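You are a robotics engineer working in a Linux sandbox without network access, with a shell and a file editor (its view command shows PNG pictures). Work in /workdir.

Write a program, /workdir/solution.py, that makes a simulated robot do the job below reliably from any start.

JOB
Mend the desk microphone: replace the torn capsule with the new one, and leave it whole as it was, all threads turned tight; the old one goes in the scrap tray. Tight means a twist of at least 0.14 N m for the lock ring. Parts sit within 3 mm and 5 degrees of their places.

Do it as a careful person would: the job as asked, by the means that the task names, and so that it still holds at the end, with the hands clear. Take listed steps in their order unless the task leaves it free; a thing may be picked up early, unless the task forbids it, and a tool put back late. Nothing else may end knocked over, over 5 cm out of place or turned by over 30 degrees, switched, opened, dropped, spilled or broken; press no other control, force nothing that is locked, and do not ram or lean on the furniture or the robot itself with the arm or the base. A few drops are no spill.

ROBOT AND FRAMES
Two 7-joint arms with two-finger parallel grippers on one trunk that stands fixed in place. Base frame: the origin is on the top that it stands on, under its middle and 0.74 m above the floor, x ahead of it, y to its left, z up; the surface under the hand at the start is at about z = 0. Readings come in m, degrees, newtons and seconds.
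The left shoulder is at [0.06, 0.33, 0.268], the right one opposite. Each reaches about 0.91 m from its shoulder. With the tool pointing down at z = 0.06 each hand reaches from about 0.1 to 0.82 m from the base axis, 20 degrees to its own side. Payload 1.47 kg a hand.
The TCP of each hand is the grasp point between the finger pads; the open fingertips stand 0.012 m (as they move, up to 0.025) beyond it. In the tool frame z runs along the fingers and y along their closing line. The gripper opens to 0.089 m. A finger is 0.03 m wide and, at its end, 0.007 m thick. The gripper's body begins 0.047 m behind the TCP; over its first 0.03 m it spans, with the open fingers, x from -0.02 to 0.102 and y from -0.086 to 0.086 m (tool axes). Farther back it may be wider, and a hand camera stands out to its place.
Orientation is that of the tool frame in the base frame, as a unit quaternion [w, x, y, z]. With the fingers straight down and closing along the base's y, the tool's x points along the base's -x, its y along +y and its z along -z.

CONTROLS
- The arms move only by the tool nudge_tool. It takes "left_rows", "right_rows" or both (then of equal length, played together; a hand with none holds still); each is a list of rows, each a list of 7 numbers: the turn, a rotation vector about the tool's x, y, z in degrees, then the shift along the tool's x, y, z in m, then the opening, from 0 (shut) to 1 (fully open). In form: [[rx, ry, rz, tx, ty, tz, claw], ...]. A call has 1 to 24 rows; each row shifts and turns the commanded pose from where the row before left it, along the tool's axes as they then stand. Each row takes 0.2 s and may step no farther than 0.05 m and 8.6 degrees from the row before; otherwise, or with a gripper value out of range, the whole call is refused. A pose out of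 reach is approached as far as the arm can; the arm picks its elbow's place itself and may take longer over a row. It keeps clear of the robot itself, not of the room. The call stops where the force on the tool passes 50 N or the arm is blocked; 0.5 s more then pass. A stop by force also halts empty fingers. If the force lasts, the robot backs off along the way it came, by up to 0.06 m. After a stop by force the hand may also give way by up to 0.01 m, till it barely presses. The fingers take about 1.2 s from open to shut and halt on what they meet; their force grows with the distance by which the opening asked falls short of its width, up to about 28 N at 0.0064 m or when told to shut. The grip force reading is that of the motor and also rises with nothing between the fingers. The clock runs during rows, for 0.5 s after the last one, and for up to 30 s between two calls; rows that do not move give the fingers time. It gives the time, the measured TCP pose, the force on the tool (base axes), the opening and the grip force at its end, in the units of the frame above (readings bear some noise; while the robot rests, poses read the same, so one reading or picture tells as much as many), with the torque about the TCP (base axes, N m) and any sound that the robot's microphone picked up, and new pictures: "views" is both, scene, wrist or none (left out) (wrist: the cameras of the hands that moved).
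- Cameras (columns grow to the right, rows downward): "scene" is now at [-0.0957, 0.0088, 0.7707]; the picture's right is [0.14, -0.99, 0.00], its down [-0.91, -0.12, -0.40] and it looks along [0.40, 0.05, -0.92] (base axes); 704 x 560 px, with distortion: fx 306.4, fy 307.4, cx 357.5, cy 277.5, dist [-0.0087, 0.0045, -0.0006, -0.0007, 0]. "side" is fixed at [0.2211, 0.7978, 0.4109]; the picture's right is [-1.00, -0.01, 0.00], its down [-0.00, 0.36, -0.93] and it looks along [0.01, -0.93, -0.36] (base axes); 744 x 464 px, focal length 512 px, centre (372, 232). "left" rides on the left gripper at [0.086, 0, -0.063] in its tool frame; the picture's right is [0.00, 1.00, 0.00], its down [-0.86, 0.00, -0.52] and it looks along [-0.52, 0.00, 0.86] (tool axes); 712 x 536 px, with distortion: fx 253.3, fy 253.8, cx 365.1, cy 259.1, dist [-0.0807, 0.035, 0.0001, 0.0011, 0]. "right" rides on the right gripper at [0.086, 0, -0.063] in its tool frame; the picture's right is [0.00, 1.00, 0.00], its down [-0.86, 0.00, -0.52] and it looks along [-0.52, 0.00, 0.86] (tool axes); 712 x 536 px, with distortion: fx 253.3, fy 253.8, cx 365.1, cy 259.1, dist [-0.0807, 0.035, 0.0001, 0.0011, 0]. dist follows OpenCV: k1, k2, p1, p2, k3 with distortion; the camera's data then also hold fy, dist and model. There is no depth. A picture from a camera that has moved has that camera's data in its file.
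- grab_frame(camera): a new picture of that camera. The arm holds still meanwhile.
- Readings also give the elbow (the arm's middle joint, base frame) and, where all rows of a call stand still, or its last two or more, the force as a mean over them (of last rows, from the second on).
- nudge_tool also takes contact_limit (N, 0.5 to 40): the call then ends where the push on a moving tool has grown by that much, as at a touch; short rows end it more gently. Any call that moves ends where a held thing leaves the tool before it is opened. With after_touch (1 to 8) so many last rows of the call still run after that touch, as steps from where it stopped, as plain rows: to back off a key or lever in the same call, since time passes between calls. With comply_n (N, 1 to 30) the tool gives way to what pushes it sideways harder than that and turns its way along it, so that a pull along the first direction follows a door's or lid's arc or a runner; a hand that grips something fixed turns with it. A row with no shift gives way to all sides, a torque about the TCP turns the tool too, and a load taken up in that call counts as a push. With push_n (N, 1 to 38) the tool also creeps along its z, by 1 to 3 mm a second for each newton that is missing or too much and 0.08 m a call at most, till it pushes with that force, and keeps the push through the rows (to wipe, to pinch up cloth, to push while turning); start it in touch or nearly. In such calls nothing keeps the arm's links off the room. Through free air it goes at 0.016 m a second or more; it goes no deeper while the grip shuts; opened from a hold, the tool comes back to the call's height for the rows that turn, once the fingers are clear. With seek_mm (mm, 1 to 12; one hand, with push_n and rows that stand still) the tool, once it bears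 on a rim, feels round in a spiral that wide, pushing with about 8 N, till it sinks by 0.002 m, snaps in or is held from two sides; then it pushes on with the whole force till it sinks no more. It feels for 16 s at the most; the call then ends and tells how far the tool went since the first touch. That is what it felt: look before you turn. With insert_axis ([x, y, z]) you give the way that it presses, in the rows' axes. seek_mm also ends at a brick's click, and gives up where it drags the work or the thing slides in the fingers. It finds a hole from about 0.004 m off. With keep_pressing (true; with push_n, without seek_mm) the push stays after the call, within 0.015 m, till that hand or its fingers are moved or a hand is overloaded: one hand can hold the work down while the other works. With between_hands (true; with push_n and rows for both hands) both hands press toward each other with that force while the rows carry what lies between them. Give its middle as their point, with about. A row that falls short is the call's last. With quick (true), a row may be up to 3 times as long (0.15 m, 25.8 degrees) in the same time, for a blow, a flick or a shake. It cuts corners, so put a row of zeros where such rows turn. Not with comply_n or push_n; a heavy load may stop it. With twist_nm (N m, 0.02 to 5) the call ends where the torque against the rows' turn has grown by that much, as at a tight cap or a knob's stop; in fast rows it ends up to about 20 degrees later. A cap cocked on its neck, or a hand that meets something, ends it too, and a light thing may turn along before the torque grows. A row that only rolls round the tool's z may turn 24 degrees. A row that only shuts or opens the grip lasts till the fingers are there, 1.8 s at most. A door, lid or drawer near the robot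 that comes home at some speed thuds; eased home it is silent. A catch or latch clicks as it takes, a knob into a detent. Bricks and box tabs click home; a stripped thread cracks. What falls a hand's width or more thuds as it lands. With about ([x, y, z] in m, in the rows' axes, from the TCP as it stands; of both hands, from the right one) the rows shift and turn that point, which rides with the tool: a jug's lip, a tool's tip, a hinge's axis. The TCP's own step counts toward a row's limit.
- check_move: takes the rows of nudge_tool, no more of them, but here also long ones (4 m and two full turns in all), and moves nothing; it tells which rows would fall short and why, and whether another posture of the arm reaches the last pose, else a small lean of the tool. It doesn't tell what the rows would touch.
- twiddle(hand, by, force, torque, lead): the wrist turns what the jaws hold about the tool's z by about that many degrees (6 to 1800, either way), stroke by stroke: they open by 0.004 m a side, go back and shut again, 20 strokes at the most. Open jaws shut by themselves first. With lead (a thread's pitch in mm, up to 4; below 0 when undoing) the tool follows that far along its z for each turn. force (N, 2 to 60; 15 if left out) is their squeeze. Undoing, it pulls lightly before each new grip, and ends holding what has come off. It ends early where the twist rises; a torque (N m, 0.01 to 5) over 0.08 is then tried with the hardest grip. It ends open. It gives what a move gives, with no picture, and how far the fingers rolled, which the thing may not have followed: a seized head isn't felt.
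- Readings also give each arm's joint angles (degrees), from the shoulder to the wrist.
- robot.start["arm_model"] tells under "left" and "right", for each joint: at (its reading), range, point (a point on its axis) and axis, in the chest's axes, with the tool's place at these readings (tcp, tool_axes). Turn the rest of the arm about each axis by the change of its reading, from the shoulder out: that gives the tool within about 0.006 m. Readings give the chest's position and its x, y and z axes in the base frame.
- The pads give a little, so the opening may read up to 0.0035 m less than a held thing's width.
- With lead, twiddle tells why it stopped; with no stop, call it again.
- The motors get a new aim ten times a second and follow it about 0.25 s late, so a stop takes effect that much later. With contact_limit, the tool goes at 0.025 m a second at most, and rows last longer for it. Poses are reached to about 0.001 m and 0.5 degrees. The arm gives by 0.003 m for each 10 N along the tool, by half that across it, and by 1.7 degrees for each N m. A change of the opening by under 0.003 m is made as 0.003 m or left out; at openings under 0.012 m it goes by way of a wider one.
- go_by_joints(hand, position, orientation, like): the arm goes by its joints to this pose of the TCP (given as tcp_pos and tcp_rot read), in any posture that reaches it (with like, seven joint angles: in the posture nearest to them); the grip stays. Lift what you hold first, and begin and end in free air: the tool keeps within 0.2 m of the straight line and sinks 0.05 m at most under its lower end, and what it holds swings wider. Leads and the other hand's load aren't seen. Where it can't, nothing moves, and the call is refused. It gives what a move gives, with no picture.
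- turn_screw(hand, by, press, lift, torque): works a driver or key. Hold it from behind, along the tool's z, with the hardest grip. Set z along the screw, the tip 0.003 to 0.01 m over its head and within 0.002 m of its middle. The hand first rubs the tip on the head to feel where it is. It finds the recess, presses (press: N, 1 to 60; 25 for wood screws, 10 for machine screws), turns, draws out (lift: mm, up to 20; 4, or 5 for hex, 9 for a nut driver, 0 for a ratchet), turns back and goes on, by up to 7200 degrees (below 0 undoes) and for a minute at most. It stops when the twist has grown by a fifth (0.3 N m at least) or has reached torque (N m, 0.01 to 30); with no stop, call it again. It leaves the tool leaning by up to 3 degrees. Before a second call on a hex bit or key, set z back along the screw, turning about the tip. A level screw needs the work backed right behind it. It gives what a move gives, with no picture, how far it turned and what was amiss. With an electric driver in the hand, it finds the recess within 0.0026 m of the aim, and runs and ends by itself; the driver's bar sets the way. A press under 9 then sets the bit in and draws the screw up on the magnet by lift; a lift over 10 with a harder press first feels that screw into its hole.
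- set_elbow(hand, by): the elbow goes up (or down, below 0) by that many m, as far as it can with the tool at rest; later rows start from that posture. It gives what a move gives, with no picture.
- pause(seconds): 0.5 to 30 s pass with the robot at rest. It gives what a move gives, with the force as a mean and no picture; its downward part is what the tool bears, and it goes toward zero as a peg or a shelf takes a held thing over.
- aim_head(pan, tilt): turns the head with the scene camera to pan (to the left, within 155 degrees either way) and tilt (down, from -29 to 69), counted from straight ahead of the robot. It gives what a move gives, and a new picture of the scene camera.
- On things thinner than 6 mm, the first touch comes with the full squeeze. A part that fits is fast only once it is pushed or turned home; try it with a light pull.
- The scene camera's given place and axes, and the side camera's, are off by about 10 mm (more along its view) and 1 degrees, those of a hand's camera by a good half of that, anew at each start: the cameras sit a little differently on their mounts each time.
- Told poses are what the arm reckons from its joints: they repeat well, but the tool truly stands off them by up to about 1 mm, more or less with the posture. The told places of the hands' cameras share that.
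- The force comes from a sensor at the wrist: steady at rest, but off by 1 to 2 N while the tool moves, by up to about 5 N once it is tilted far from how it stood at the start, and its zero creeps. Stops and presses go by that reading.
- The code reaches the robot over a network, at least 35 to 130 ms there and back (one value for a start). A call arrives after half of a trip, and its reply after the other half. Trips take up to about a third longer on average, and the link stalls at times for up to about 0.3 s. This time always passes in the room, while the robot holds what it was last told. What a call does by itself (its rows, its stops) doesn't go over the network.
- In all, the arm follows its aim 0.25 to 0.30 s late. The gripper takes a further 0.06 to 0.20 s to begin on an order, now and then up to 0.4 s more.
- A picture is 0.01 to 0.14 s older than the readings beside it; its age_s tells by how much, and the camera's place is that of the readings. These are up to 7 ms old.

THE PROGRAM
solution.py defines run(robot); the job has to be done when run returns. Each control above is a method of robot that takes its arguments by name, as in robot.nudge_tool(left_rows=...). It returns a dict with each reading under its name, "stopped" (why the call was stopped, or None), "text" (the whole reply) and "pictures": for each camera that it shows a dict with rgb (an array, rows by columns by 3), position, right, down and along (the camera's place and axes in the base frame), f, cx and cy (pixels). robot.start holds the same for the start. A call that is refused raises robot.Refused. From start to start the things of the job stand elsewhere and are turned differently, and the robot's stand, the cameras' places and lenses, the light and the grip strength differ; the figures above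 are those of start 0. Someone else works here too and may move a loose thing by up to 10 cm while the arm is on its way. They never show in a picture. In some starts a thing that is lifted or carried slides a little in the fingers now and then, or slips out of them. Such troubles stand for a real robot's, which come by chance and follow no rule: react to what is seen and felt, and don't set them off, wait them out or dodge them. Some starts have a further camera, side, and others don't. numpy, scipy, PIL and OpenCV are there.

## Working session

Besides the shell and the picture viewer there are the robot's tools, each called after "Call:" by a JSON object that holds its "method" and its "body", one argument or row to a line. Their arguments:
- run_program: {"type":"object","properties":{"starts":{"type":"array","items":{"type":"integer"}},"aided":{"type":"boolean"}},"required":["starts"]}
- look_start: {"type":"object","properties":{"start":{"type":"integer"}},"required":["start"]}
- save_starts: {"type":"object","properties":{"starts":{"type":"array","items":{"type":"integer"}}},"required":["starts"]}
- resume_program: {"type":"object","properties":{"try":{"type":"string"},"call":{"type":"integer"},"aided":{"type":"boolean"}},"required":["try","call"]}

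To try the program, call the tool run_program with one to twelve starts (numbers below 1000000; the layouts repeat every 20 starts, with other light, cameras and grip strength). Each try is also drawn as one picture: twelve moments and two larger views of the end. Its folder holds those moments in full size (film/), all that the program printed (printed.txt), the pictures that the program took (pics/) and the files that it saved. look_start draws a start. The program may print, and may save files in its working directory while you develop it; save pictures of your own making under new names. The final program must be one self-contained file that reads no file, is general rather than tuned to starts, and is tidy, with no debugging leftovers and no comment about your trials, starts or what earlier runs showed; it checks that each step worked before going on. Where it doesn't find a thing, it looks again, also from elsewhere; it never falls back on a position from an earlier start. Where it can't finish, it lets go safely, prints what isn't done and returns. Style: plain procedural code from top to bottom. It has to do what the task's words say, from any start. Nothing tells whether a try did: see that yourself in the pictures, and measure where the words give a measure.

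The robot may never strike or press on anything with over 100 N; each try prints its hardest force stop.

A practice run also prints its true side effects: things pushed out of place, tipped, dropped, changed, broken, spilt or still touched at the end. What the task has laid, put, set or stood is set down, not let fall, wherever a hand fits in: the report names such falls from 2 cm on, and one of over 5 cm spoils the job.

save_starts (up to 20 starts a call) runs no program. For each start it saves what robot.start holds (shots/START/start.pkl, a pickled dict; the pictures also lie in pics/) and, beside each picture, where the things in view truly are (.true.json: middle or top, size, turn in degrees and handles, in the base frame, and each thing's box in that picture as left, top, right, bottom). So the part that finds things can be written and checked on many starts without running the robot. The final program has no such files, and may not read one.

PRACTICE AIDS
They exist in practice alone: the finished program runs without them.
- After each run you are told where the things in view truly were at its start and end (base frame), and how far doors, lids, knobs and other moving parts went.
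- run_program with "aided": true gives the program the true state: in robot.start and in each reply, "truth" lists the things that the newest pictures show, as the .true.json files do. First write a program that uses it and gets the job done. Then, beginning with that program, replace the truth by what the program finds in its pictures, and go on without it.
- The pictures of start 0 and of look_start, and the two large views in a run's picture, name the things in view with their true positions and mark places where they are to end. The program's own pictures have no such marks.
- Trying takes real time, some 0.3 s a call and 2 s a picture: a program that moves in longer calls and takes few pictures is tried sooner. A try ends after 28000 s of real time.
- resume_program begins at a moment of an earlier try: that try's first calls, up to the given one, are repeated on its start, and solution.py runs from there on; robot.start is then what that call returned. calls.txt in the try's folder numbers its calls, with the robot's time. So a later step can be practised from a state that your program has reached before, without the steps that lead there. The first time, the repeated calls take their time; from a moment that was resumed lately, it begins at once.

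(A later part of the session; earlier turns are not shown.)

View /workdir/my/scenes0.png

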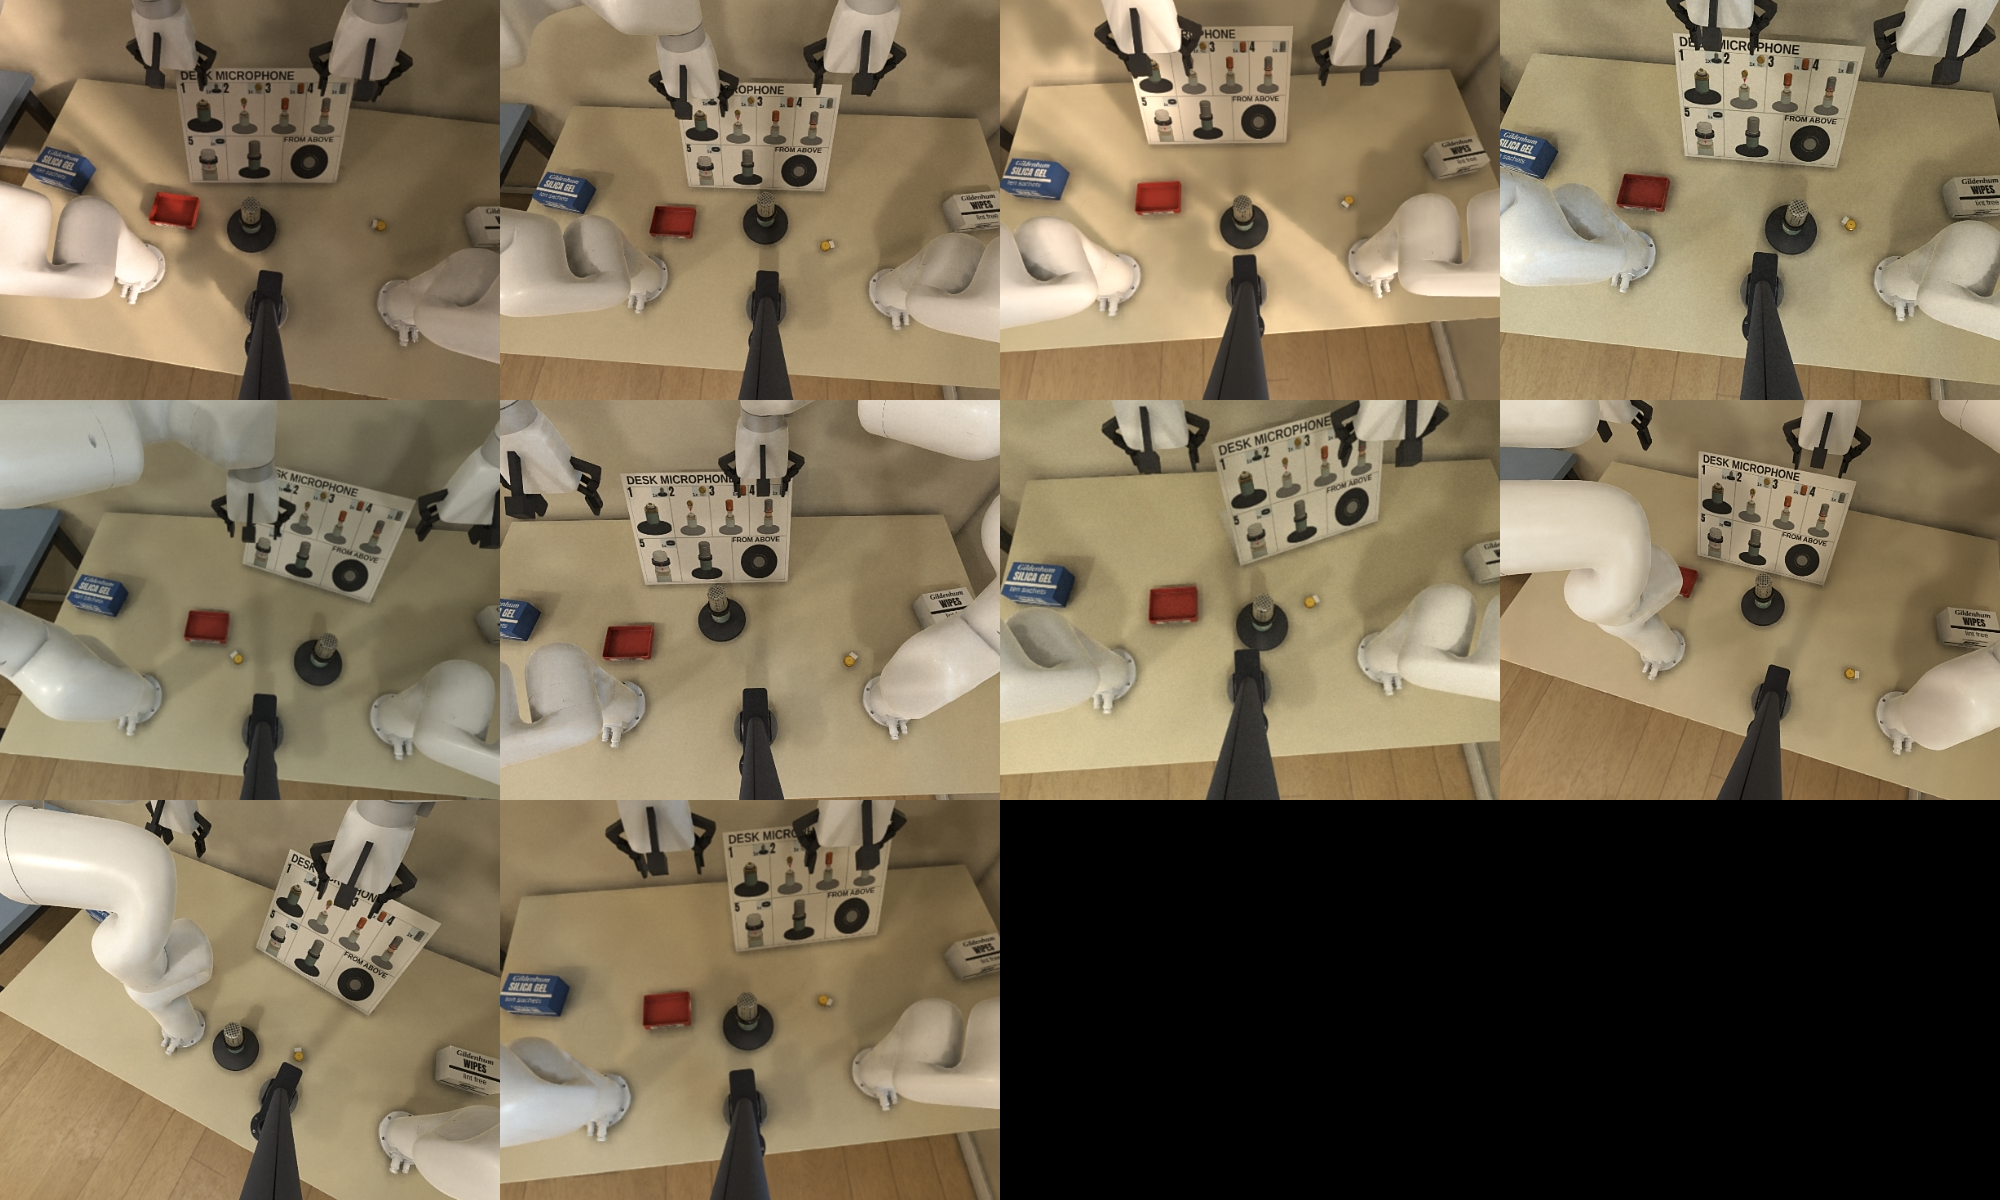

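View /workdir/my/leaf.png

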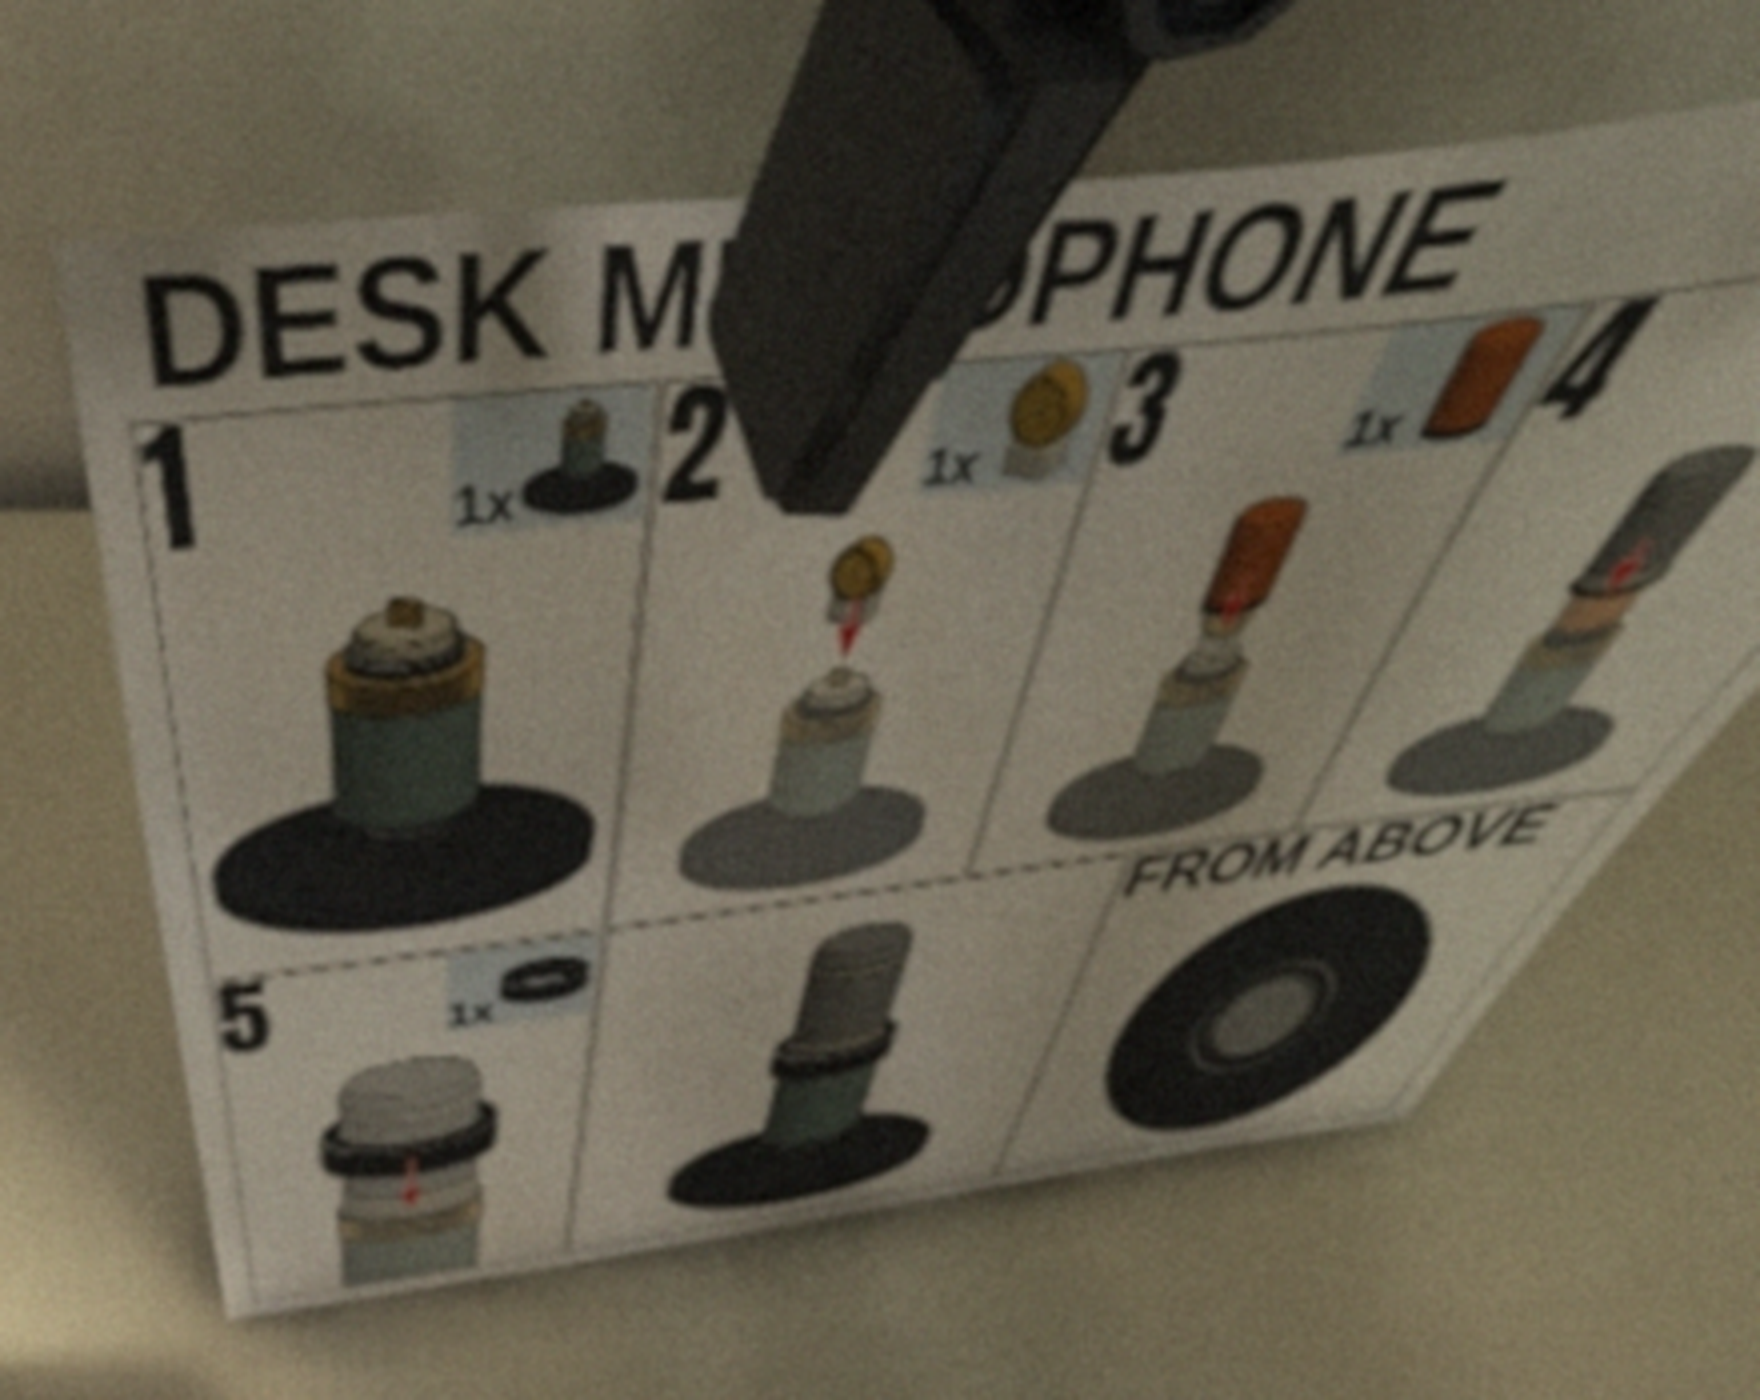

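```bash
cd /workdir; cat > dev/base.py <<'E'
import numpy as np, cv2, pickle, os, sys
from scipy.spatial.transform import Rotation as Rot
np.set_printoptions(precision=4, suppress=True, linewidth=160)
S = {}
def init(robot):
    S['robot'] = robot; S['r'] = robot.start
    S['claw'] = {h: min(1.0, robot.start[h + '_opening'] / 0.089) for h in ('left', 'right')}
def pose(hand, r=None):
    r = r or S['r']
    w, x, y, z = r[hand + '_tcp_rot']
    return np.array(r[hand + '_tcp_pos'], float), Rot.from_quat([x, y, z, w]).as_matrix()
def rz(d): return Rot.from_euler('z', d, degrees=True).as_matrix()
def ry(d): return Rot.from_euler('y', d, degrees=True).as_matrix()
def rx(d): return Rot.from_euler('x', d, degrees=True).as_matrix()
DOWN = np.diag([-1., 1, -1])
def down(yaw=0, tilt=0):
    "yaw: heading of the hand camera's view; tilt: fingers swing toward that heading"
    return rz(yaw) @ ry(-tilt) @ DOWN
def rows_to(p, R, p1, R1, claw, step=0.04, turn=8.0, n=None):
    rv = Rot.from_matrix(R.T @ R1).as_rotvec()
    n = n or max(1, int(np.ceil(max(np.linalg.norm(p1 - p) / step, np.degrees(np.linalg.norm(rv)) / turn))))
    rows = []
    for i in range(n):
        Ri = R @ Rot.from_rotvec(rv * i / n).as_matrix()
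        rows.append([*np.degrees(rv / n), *(Ri.T @ (p1 - p) / n), claw])
    return [[float(v) for v in r] for r in rows]
def call(name, **k):
    r = getattr(S['robot'], name)(**k)
    if 'left_tcp_pos' in r: S['r'] = r
    return r
def show(hand, tag=''):
    r = S['r']; p, R = pose(hand)
    print(f"[{r['clock']:.1f}] {tag} {hand} p={p} F={r[hand+'_contact_force']} T={r[hand+'_wrist_torque']} op={r[hand+'_opening']} gf={r[hand+'_grip_force']} q={r[hand+'_joint angles']} stop={r['stopped']}")
def nudge(hand, rows, **k):
    for i in range(0, len(rows), 24):
        kk = dict(k)
        if i + 24 < len(rows): kk.pop('views', None)
        r = call('nudge_tool', **{hand + '_rows': rows[i:i + 24]}, **kk)
        if r['stopped']: break
    S['claw'][hand] = rows[-1][6]
    return r
def move(hand, p1=None, R1=None, claw=None, step=0.04, turn=8.0, **k):
    p, R = pose(hand)
    p1 = p if p1 is None else np.array(p1, float)
    R1 = R if R1 is None else R1
    claw = S['claw'][hand] if claw is None else claw
    r = nudge(hand, rows_to(p, R, p1, R1, claw, step, turn), **k)
    pe, Re = pose(hand)
    show(hand, f'move err={1000*(pe-p1)} ang={np.degrees(Rot.from_matrix(Re.T@R1).magnitude()):.2f}')
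    return r
def grip(hand, claw, **k):
    r = nudge(hand, [[0, 0, 0, 0, 0, 0, claw]], **k); show(hand, 'grip'); return r
CAM_P = np.array([0.086, 0, -0.063]); CAM_A = np.array([-0.52, 0, 0.855])
def cam_at(target, dist, R):
    return np.array(target) - dist * (R @ CAM_A) - R @ CAM_P
def truth(r=None):
    r = r or S['r']
    return {t['name']: t for t in r.get('truth', []) if 'centre' in t}
def pic(cam):
    r = call('grab_frame', camera=cam)
    return r
E
cat > solution.py <<'E'
import sys; sys.path.insert(0,'/workdir/dev')
from base import *
def run(robot):
    init(robot); print(os.getcwd(), dir(robot))
    print(robot.start.get('truth'))
    T = truth()
    m = np.array(T['microphone body']['centre']); c = np.array(T['new capsule']['centre'])
    h='right'
    move(h, [0.3,-0.25,0.3], down(0))
    move(h, cam_at(c,0.14,down(0)), down(0))
    r=pic(h); print(r['text']); print(r.keys())
    move(h, cam_at(c,0.12,down(80)), down(80)); pic(h)
    move(h, cam_at(c,0.12,down(170)), down(170)); pic(h)
    move(h, cam_at(c,0.2,down(80)), down(80))
    move(h, [0.22,-0.1,0.2], down(80))
    move(h, [m[0],m[1],0.19], down(80)); pic(h)
    move(h, [m[0],m[1]-0.08,0.19], down(80,30))
    move(h, [m[0],m[1]-0.06,0.09], down(80,45)); pic(h)
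    move(h, [m[0],m[1]-0.08,0.25], down(80,30))
    move(h, [0.30,0.06,0.30], down(0,10)); pic(h)
    move(h, [0.33,0.06,0.22], down(0,20)); pic(h)
E
```

```text
(no output)
```

Call:
{"method": "run_program", "body": {
  "starts": [0],
  "aided": true
}}

```text
start 0: the program ran to its end; ended at 23 s after 19 calls; force stops 0; side effects: none; picture: runs/002_start0/film.png
truly, at the start (base frame, m): microphone body middle [0.206, 0.066, 0.053], turned -37.0 degrees; mesh grille middle [0.206, 0.066, 0.119], turned -37.0 degrees; new capsule middle [0.264, -0.273, 0.007], turned -11.0 degrees; lock ring middle [0.206, 0.066, 0.085], turned -37.0 degrees; scrap tray top [0.225, 0.28, 0.003], turned -90.0 degrees; microphone leaflet middle [0.447, 0.067, 0.133], turned -82.0 degrees; scrap tray middle [0.225, 0.28, 0.013], turned -90.0 degrees
truly, at the end (base frame, m): microphone body middle [0.206, 0.066, 0.053], turned -37.0 degrees; mesh grille middle [0.206, 0.066, 0.119], turned -37.0 degrees; new capsule middle [0.264, -0.273, 0.007], turned -11.0 degrees; lock ring middle [0.206, 0.066, 0.085], turned -37.0 degrees; scrap tray top [0.225, 0.28, 0.003], turned -90.0 degrees; microphone leaflet middle [0.447, 0.067, 0.133], turned -82.0 degrees; scrap tray middle [0.225, 0.28, 0.013], turned -90.0 degrees
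9, 0.025], 'yaw': -90.0, 'tilt': 0, 'foot_top_z': [0.0, 0.025]}]
[1.8] move err=[-0.3 -0.4 -0.8] ang=0.20 right p=[ 0.2997 -0.2504  0.2992] F=[0.1, 0.0, 0.0] T=[-0.02, 0.02, 0.0] op=0.0889 gf=0.0 q=[45.0, -48.7, -17.8, 142.2, -13.2, 85.2, -145.8] stop=None
[3.8] move err=[-0.7  0.4  1.1] ang=0.28 right p=[ 0.2765 -0.2726  0.0648] F=[0.2, 0.0, 0.3] T=[-0.01, 0.04, 0.01] op=0.0889 gf=0.0 q=[37.5, -36.4, -31.8, 175.7, -29.1, 40.3, -145.9] stop=None
taken
dict_keys(['stopped', 'text', 'taken', 'truth', 'pictures'])
[6.7] move err=[ 1.5019 -2.5415  2.7   ] ang=10.62 right p=[ 0.2696 -0.2523  0.0493] F=[-0.1, 0.1, 0.2] T=[-0.04, -0.03, -0.01] op=0.0889 gf=0.1 q=[85.3, -115.6, -85.0, 170.1, -90.0, 116.2, -175.3] stop=None
[7.7] move err=[28.9415 16.6019  2.5   ] ang=100.11 right p=[ 0.2697 -0.2523  0.0491] F=[0.0, 0.0, -0.3] T=[-0.02, -0.01, -0.01] op=0.0889 gf=0.1 q=[85.5, -115.4, -84.9, 170.0, -90.0, 116.1, -175.5] stop=None
[8.6] move err=[  8.1257  37.5265 -61.    ] ang=9.64 right p=[ 0.269  -0.2532  0.054 ] F=[-0.2, 0.0, -0.3] T=[0.0, -0.01, -0.01] op=0.0889 gf=0.0 q=[86.4, -115.4, -83.1, 169.5, -87.9, 116.6, -175.5] stop=None
[11.2] move err=[-0.4 -0.1 -1.5] ang=0.49 right p=[ 0.2196 -0.1001  0.1985] F=[0.1, 0.0, 0.1] T=[0.0, 0.03, 0.0] op=0.0889 gf=0.2 q=[137.7, -85.3, -54.3, 147.9, -56.7, 104.3, -148.9] stop=None
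[13.5] move err=[-0.9  0.2  1.7] ang=0.23 right p=[0.2051 0.0662 0.1917] F=[0.0, -0.1, 0.0] T=[0.02, 0.0, 0.01] op=0.0889 gf=0.1 q=[168.7, -70.9, -70.8, 124.8, -63.7, 93.9, -142.5] stop=None
[15.8] move err=[ 0.4  1.1 -0.4] ang=0.25 right p=[ 0.2064 -0.0129  0.1896] F=[0.2, -0.3, -0.4] T=[0.08, 0.02, 0.0] op=0.0889 gf=0.0 q=[130.5, -95.3, -63.5, 162.1, -82.7, 77.9, -145.9] stop=None
[17.0] move err=[-0.6 -0.1  0.2] ang=0.14 right p=[0.2054 0.0059 0.0902] F=[0.5, -0.9, -0.4] T=[0.11, 0.06, 0.06] op=0.0889 gf=0.1 q=[117.7, -91.7, -104.1, 169.0, -128.7, 50.1, -143.8] stop=None
[18.8] move err=[ 0.1 -0.3  0.1] ang=0.47 right p=[ 0.2061 -0.0143  0.2501] F=[0.2, -0.2, 0.1] T=[0.03, 0.03, 0.01] op=0.0889 gf=0.1 q=[130.8, -86.6, -51.1, 156.5, -68.9, 75.9, -147.2] stop=None
[21.7] move err=[ 0.6  0.9 -0.6] ang=0.50 right p=[0.3006 0.0609 0.2994] F=[-0.1, 0.1, -0.2] T=[-0.02, -0.01, -0.01] op=0.0889 gf=0.0 q=[153.2, -39.0, -69.2, 111.5, -45.7, 86.1, -86.8] stop=None
[23.0] move err=[-0.2 -0.2 -1.1] ang=0.40 right p=[0.3298 0.0598 0.2189] F=[0.2, 0.2, -0.2] T=[-0.04, 0.03, -0.01] op=0.0889 gf=0.0 q=[153.4, -37.5, -76.8, 123.2, -59.7, 74.4, -79.5] stop=None
```

```bash
cd /workdir; ls runs/002_start0 runs/002_start0/pics; head -c 600 runs/002_start0/printed.txt; echo; cat runs/002_start0/calls.txt | cut -c1-200
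cat > dev/mont.py <<'E'
import sys,glob
from PIL import Image, ImageDraw
# mont.py out cols scale l,t,r,b|- files
out,cols,sc,crop=sys.argv[1],int(sys.argv[2]),float(sys.argv[3]),sys.argv[4]
ims=[]
for f in sys.argv[5:]:
    im=Image.open(f).convert('RGB')
    if crop!='-': im=im.crop(tuple(int(v) for v in crop.split(',')))
    im=im.resize((int(im.width*sc),int(im.height*sc)),Image.BICUBIC)
    ImageDraw.Draw(im).text((3,3),'/'.join(f.split('/')[-3::2]),fill=(255,255,0))
    ims.append(im)
w=max(i.width for i in ims);h=max(i.height for i in ims)
W=Image.new('RGB',(w*cols,h*((len(ims)+cols-1)//cols)))
for k,im in enumerate(ims): W.paste(im,((k%cols)*w,(k//cols)*h))
W.save(out)
E
python3 dev/mont.py my/m.png 3 0.9 - $(ls runs/002_start0/pics/*_right.png | grep -v 000_)
```

```text
runs/002_start0:
calls.txt
film
film.png
pics
printed.txt
solution.py

runs/002_start0/pics:
000_left.json
000_left.png
000_right.json
000_right.png
000_scene.json
000_scene.png
000_side.json
000_side.png
003_right.json
003_right.png
006_right.json
006_right.png
008_right.json
008_right.png
013_right.json
013_right.png
016_right.json
016_right.png
020_right.json
020_right.png
022_right.json
022_right.png
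/workdir/runs/002_start0 ['Refused', '__class__', '__delattr__', '__dict__', '__dir__', '__doc__', '__eq__', '__firstlineno__', '__format__', '__ge__', '__getattr__', '__getattribute__', '__getstate__', '__gt__', '__hash__', '__init__', '__init_subclass__', '__le__', '__lt__', '__module__', '__ne__', '__new__', '__reduce__', '__reduce_ex__', '__repr__', '__setattr__', '__sizeof__', '__static_attributes__', '__str__', '__subclasshook__', '__weakref__', '_answer', '_n', 'start']
[{'name': 'microphone body', 'centre': [0.206, 0.066, 0.053], 'size': [0.132, 0.132, 0.106], 'yaw': -37.0, 'tilt': 0, 
1 1.8 s nudge_tool
2 3.8 s nudge_tool
3 3.9 s grab_frame
4 6.7 s nudge_tool
5 6.8 s grab_frame
6 7.7 s nudge_tool
7 7.7 s grab_frame
8 8.6 s nudge_tool
9 11.2 s nudge_tool
10 13.5 s nudge_tool
11 13.6 s grab_frame
12 15.8 s nudge_tool
13 17.0 s nudge_tool
14 17.1 s grab_frame
15 18.8 s nudge_tool
16 21.7 s nudge_tool
17 21.8 s grab_frame
18 23.0 s nudge_tool
19 23.1 s grab_frame
```

View /workdir/my/m.png

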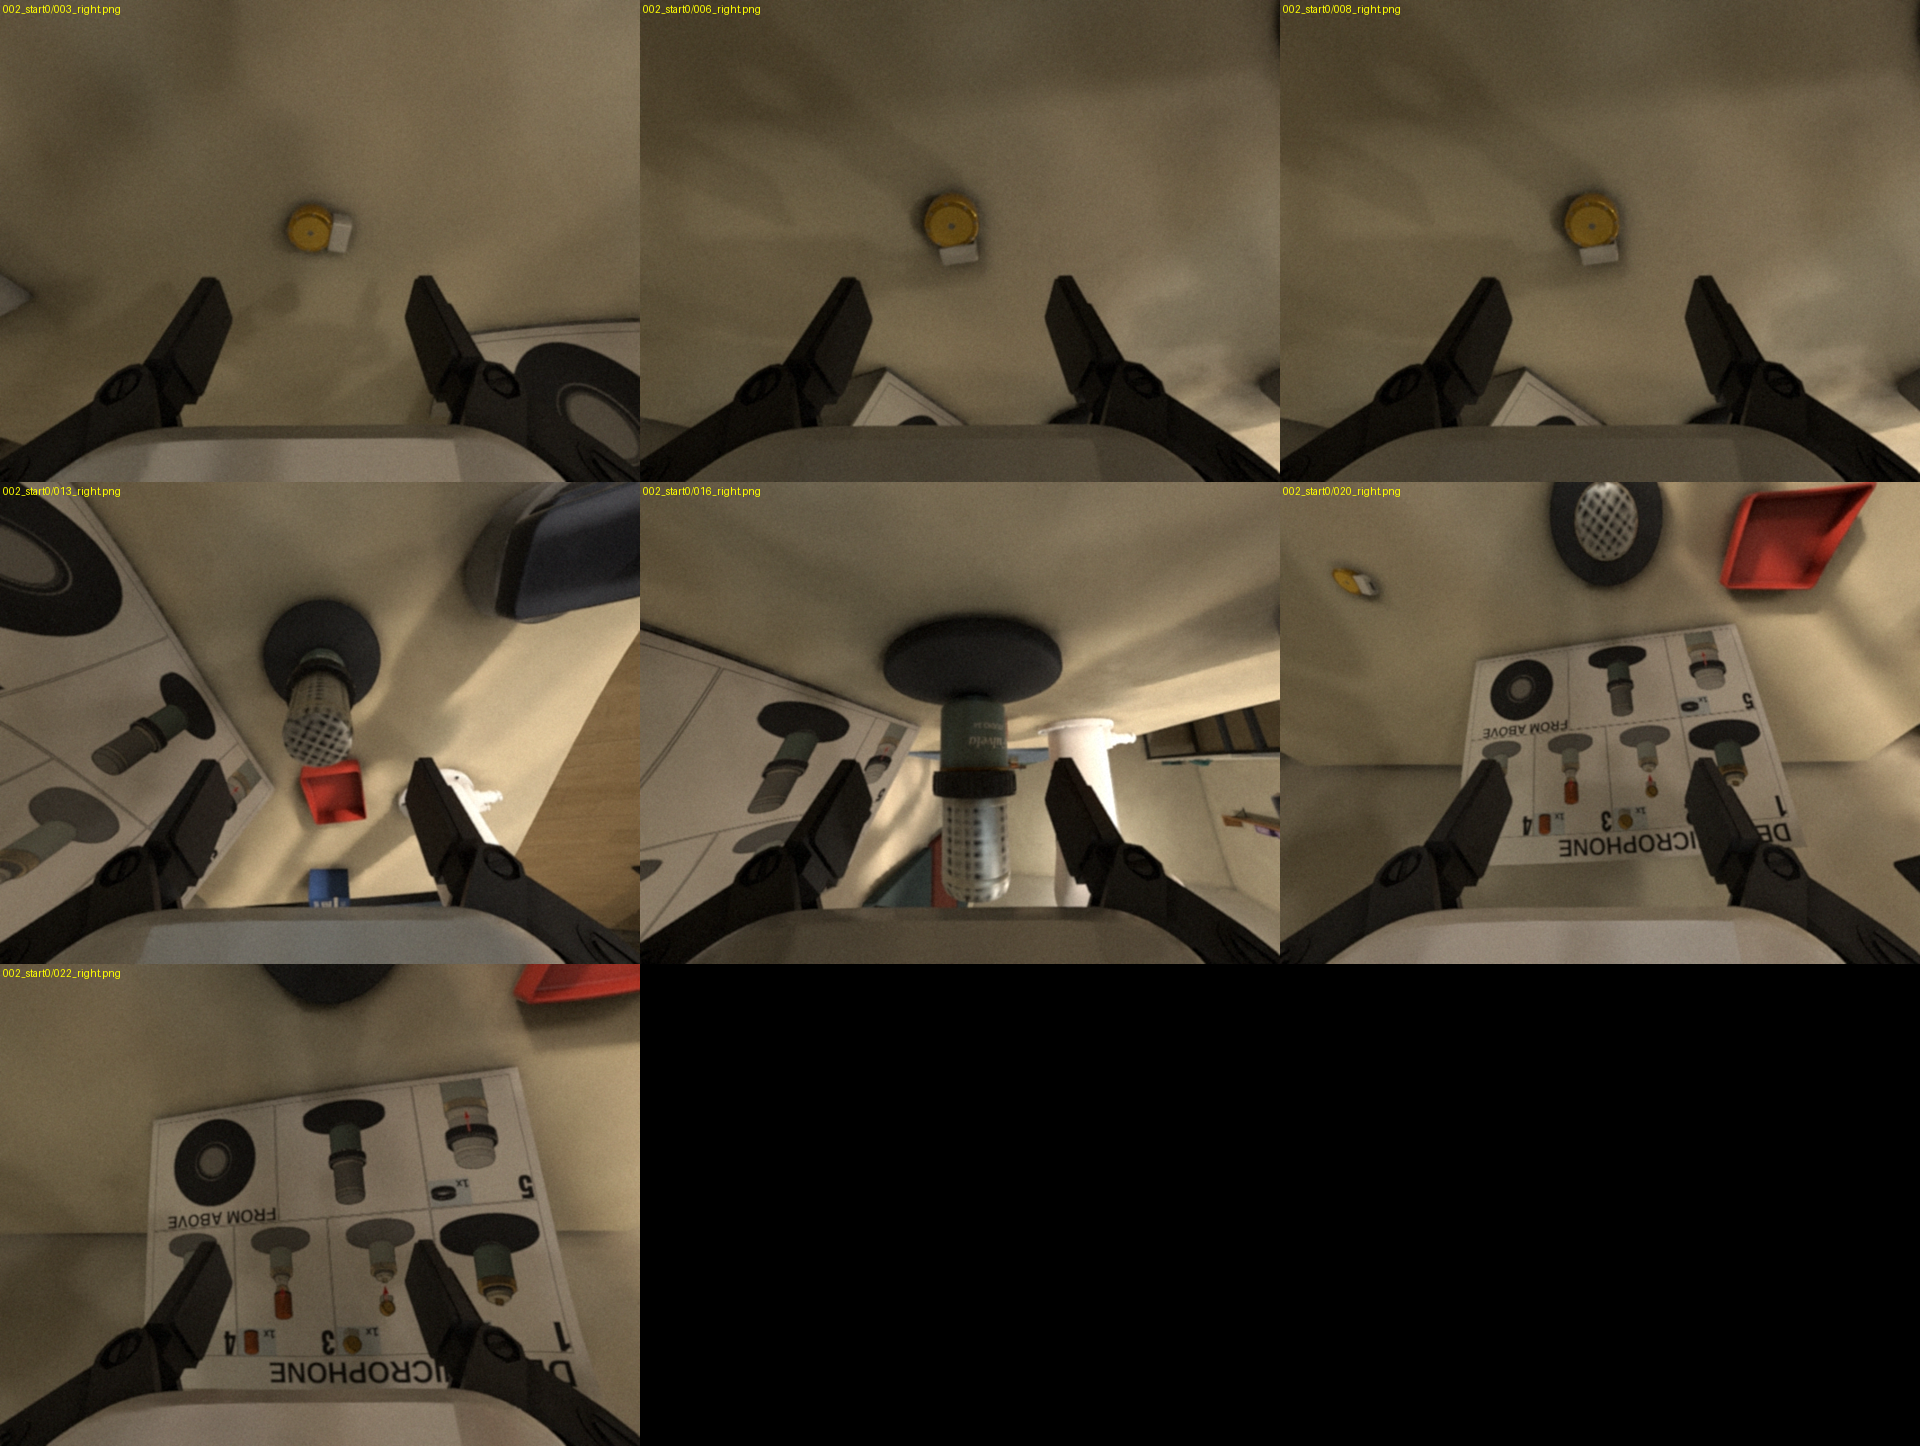

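```bash
cd /workdir; python3 - <<'E'
from PIL import Image
P='runs/002_start0/pics/'
W=Image.new('RGB',(1900,1000))
W.paste(Image.open(P+'003_right.png').crop((305,210,405,300)).resize((500,450),Image.BICUBIC),(0,0))
W.paste(Image.open(P+'006_right.png').crop((295,205,395,305)).resize((500,500),Image.BICUBIC),(0,500))
W.paste(Image.open(P+'016_right.png').crop((260,140,480,480)).rotate(180).resize((647,1000),Image.BICUBIC),(500,0))
W.paste(Image.open(P+'022_right.png').crop((400,100,650,420)).rotate(180).resize((750,960),Image.BICUBIC),(1150,0))
W.save('my/m.png')
E
```

```text
(no output)
```

View /workdir/my/m.png

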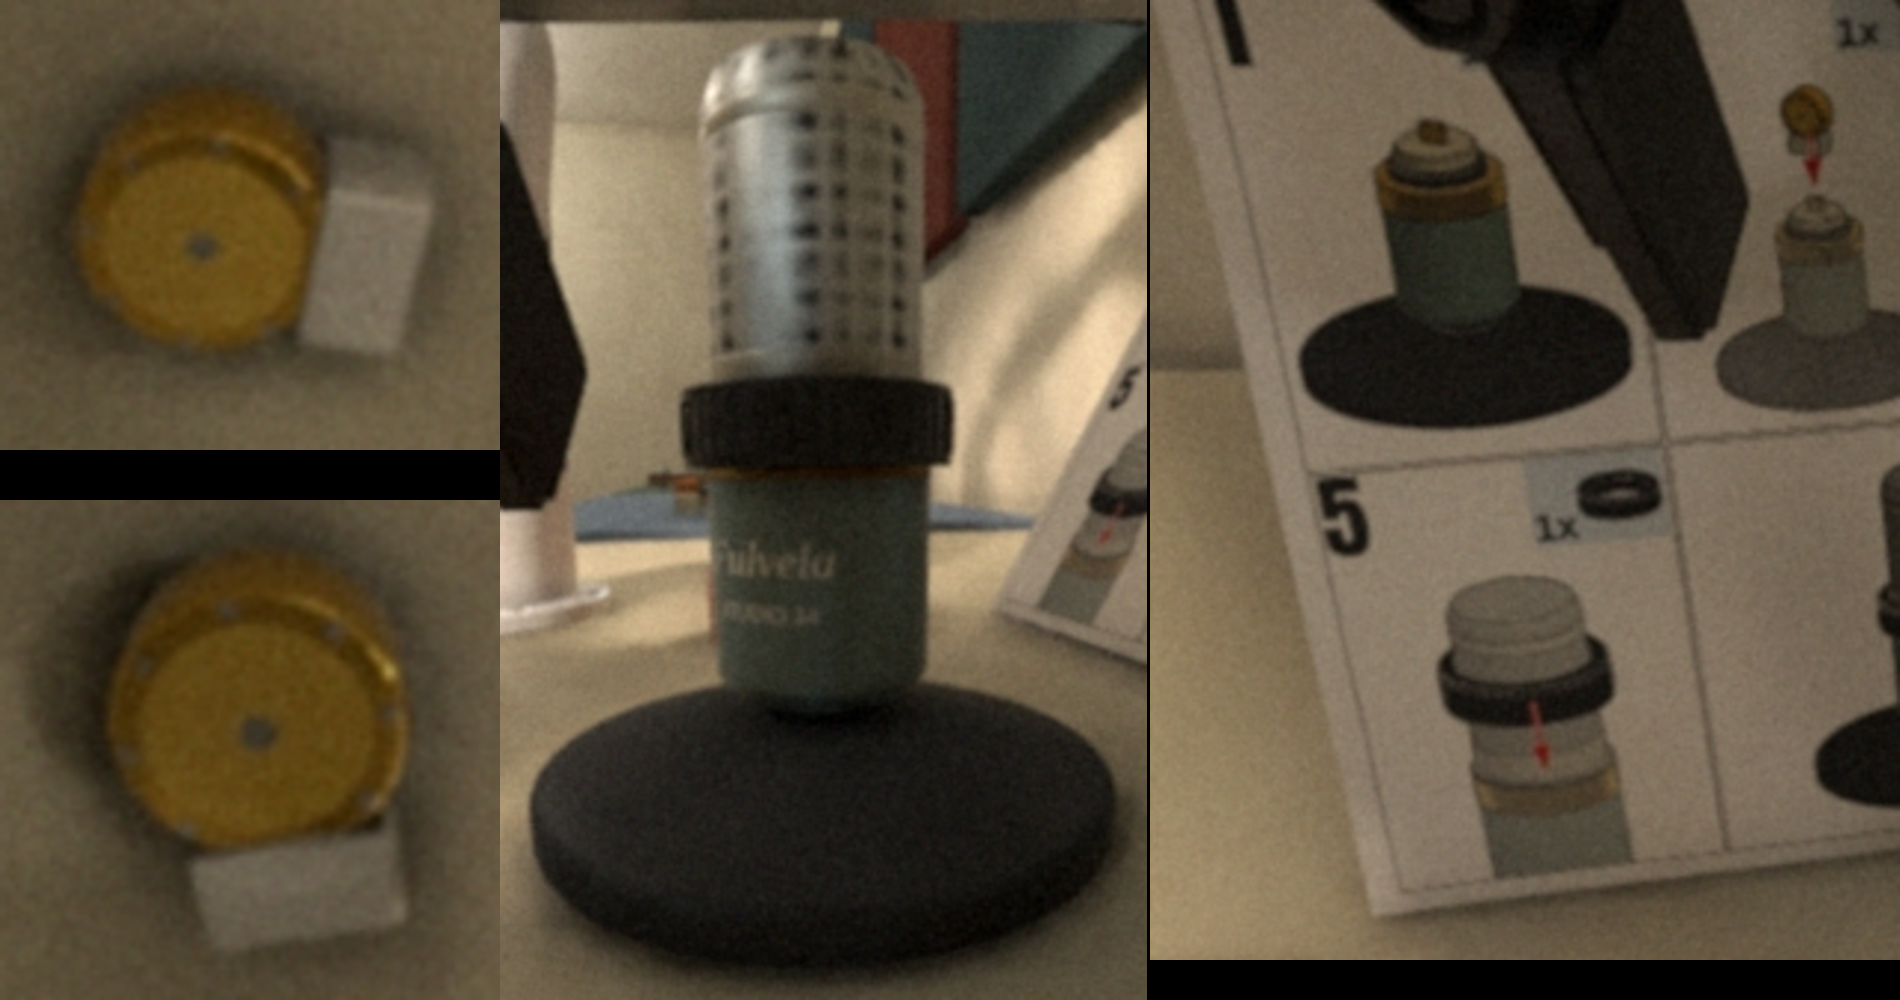

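```bash
cd /workdir; cat >> dev/base.py <<'E'
def tr(tag='', cam='scene', names=None):
    r = pic(cam)
    for t in r.get('truth', []):
        if 'centre' in t and 'leaflet' not in t['name'] and 'tray' not in t['name'] and 'box' not in t['name']:
            print('   ', tag, t['name'], t['centre'], 'size', t['size'], 'yaw', t['yaw'], 'tilt', t['tilt'], t['foot_top_z'], {k: v for k, v in t.items() if k not in ('name','centre','size','yaw','tilt','foot_top_z','box')})
    return truth(r)
def extra(r):
    print('    TEXT:', ' | '.join(l for l in r['text'].split('\n') if not l.startswith(('left_', 'right_', 'chest', 'head pan', 'clock'))))
    print('    KEYS:', {k: v for k, v in r.items() if not k.startswith(('left_', 'right_', 'chest', 'head pan', 'clock', 'text', 'pictures', 'truth'))})
E
cat > solution.py <<'E'
import sys; sys.path.insert(0,'/workdir/dev')
from base import *
def run(robot):
    init(robot)
    T = truth()
    m = np.array(T['microphone body']['centre'])
    h='right'
    move('left',[0.3,0.45,0.35],down(20))
    move(h, [0.27,-0.1,0.3], down(-90))
    move(h, [m[0],m[1],0.2], down(-90))
    r=move(h, [m[0],m[1],0.07], down(-90), claw=0.8, step=0.02, contact_limit=3); extra(r)
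    tr(cam='side'); pic(h)
    p,R=pose(h)
    move(h,[m[0],m[1],max(p[2]+0.003,0.095)],down(-90))
    r=call('twiddle',hand=h,by=-180,force=25,lead=-1.0); extra(r); show(h)
    tr(cam='side'); pic(h)
E
```

```text
(no output)
```

Call:
{"method": "run_program", "body": {
  "starts": [0],
  "aided": true
}}

```text
start 0: the program ran to its end; ended at 37 s after 10 calls; force stops 0; side effects: none; picture: runs/003_start0/film.png
truly, at the start (base frame, m): microphone body middle [0.206, 0.066, 0.053], turned -37.0 degrees; mesh grille middle [0.206, 0.066, 0.119], turned -37.0 degrees; new capsule middle [0.264, -0.273, 0.007], turned -11.0 degrees; lock ring middle [0.206, 0.066, 0.085], turned -37.0 degrees; scrap tray top [0.225, 0.28, 0.003], turned -90.0 degrees; microphone leaflet middle [0.447, 0.067, 0.133], turned -82.0 degrees; scrap tray middle [0.225, 0.28, 0.013], turned -90.0 degrees
truly, at the end (base frame, m): microphone body middle [0.206, 0.066, 0.053], turned -37.0 degrees; mesh grille middle [0.206, 0.066, 0.119], turned -37.0 degrees; new capsule middle [0.264, -0.273, 0.007], turned -11.0 degrees; lock ring middle [0.206, 0.066, 0.086], turned 143.0 degrees; scrap tray top [0.225, 0.28, 0.003], turned -90.0 degrees; microphone leaflet middle [0.447, 0.067, 0.133], turned -82.0 degrees; scrap tray middle [0.225, 0.28, 0.013], turned -90.0 degrees; silica gel box middle [0.295, 0.62, 0.03], turned -99.0 degrees
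, 6.5, 135.0, 3.4, 78.3, -45.8] stop=None
[7.6] move err=[0.9 0.1 0.6] ang=0.27 right p=[0.2069 0.0661 0.2006] F=[-0.2, 0.0, 0.0] T=[-0.01, -0.03, -0.02] op=0.0889 gf=0.0 q=[44.5, -7.9, 24.3, 129.5, 4.1, 57.7, -23.6] stop=None
[12.4] move err=[ 0.3  0.6 35.9] ang=0.48 right p=[0.2063 0.0666 0.1059] F=[-0.4, -0.3, 1.0] T=[0.0, -0.01, 0.01] op=0.0708 gf=0.1 q=[44.3, 2.1, 25.5, 137.0, -1.6, 41.0, -19.4] stop=stopped in row 6 (right hand): the force on the tool changed by as much as was asked; the commanded pose now lies on the row's line, as far along as the tool got
    TEXT: right joints allow a turn about the tool's z of: [190.0, -150.0] | stopped in row 6 (right hand): the force on the tool changed by as much as was asked; the commanded pose now lies on the row's line, as far along as the tool got
    KEYS: {'stopped': "stopped in row 6 (right hand): the force on the tool changed by as much as was asked; the commanded pose now lies on the row's line, as far along as the tool got", "right joints allow a turn about the tool's z of": [190.0, -150.0], 'stopped in row 6 (right hand)': "the force on the tool changed by as much as was asked; the commanded pose now lies on the row's line, as far along as the tool got"}
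     microphone body [0.206, 0.066, 0.053] size [0.132, 0.132, 0.106] yaw -37.0 tilt 0 [0.0, 0.106] {}
     mesh grille [0.206, 0.066, 0.119] size [0.049, 0.049, 0.066] yaw -37.0 tilt 0 [0.086, 0.152] {}
     new capsule [0.264, -0.273, 0.007] size [0.028, 0.014, 0.038] yaw -11.0 tilt 92 [-0.001, 0.014] {}
     lock ring [0.206, 0.066, 0.085] size [0.057, 0.057, 0.016] yaw -37.0 tilt 0 [0.077, 0.093] {}
[14.2] move err=[-0.9  0.2 -1. ] ang=0.36 right p=[0.2051 0.0662 0.1079] F=[-0.2, 0.0, 0.0] T=[0.0, -0.03, 0.0] op=0.0708 gf=0.0 q=[44.3, 1.8, 25.5, 136.8, -0.8, 41.7, -19.5] stop=None
    TEXT: fingers rolled: -180.0 | strokes: 3
    KEYS: {'stopped': None, 'fingers rolled': -180.0, 'strokes': 3}
[36.8]  right p=[0.2061 0.066  0.1088] F=[-0.2, -0.1, 0.0] T=[0.01, -0.03, -0.01] op=0.0704 gf=0.1 q=[41.8, 1.8, 27.8, 136.6, -0.6, 42.0, -19.5] stop=None
     microphone body [0.206, 0.066, 0.053] size [0.132, 0.132, 0.106] yaw -37.0 tilt 0 [0.0, 0.106] {}
     mesh grille [0.206, 0.066, 0.119] size [0.049, 0.049, 0.066] yaw -37.0 tilt 0 [0.086, 0.152] {}
     new capsule [0.264, -0.273, 0.007] size [0.028, 0.014, 0.038] yaw -11.0 tilt 92 [-0.001, 0.014] {}
     lock ring [0.206, 0.066, 0.086] size [0.057, 0.057, 0.016] yaw 143.0 tilt 0 [0.078, 0.094] {}
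```

```bash
cd /workdir; ls runs/003_start0/pics | grep png; cat runs/003_start0/calls.txt; python3 dev/mont.py my/m.png 2 1.0 - $(ls runs/003_start0/pics/*.png | grep -v 000_)
```

```text
000_left.png
000_right.png
000_scene.png
000_side.png
007_side.png
008_right.png
012_side.png
013_right.png
1 2.0 s nudge_tool
2 5.0 s nudge_tool
3 7.6 s nudge_tool
4 12.4 s nudge_tool
5 12.5 s grab_frame
6 12.6 s grab_frame
7 14.2 s nudge_tool
8 36.8 s twiddle
9 36.9 s grab_frame
10 37.0 s grab_frame
```

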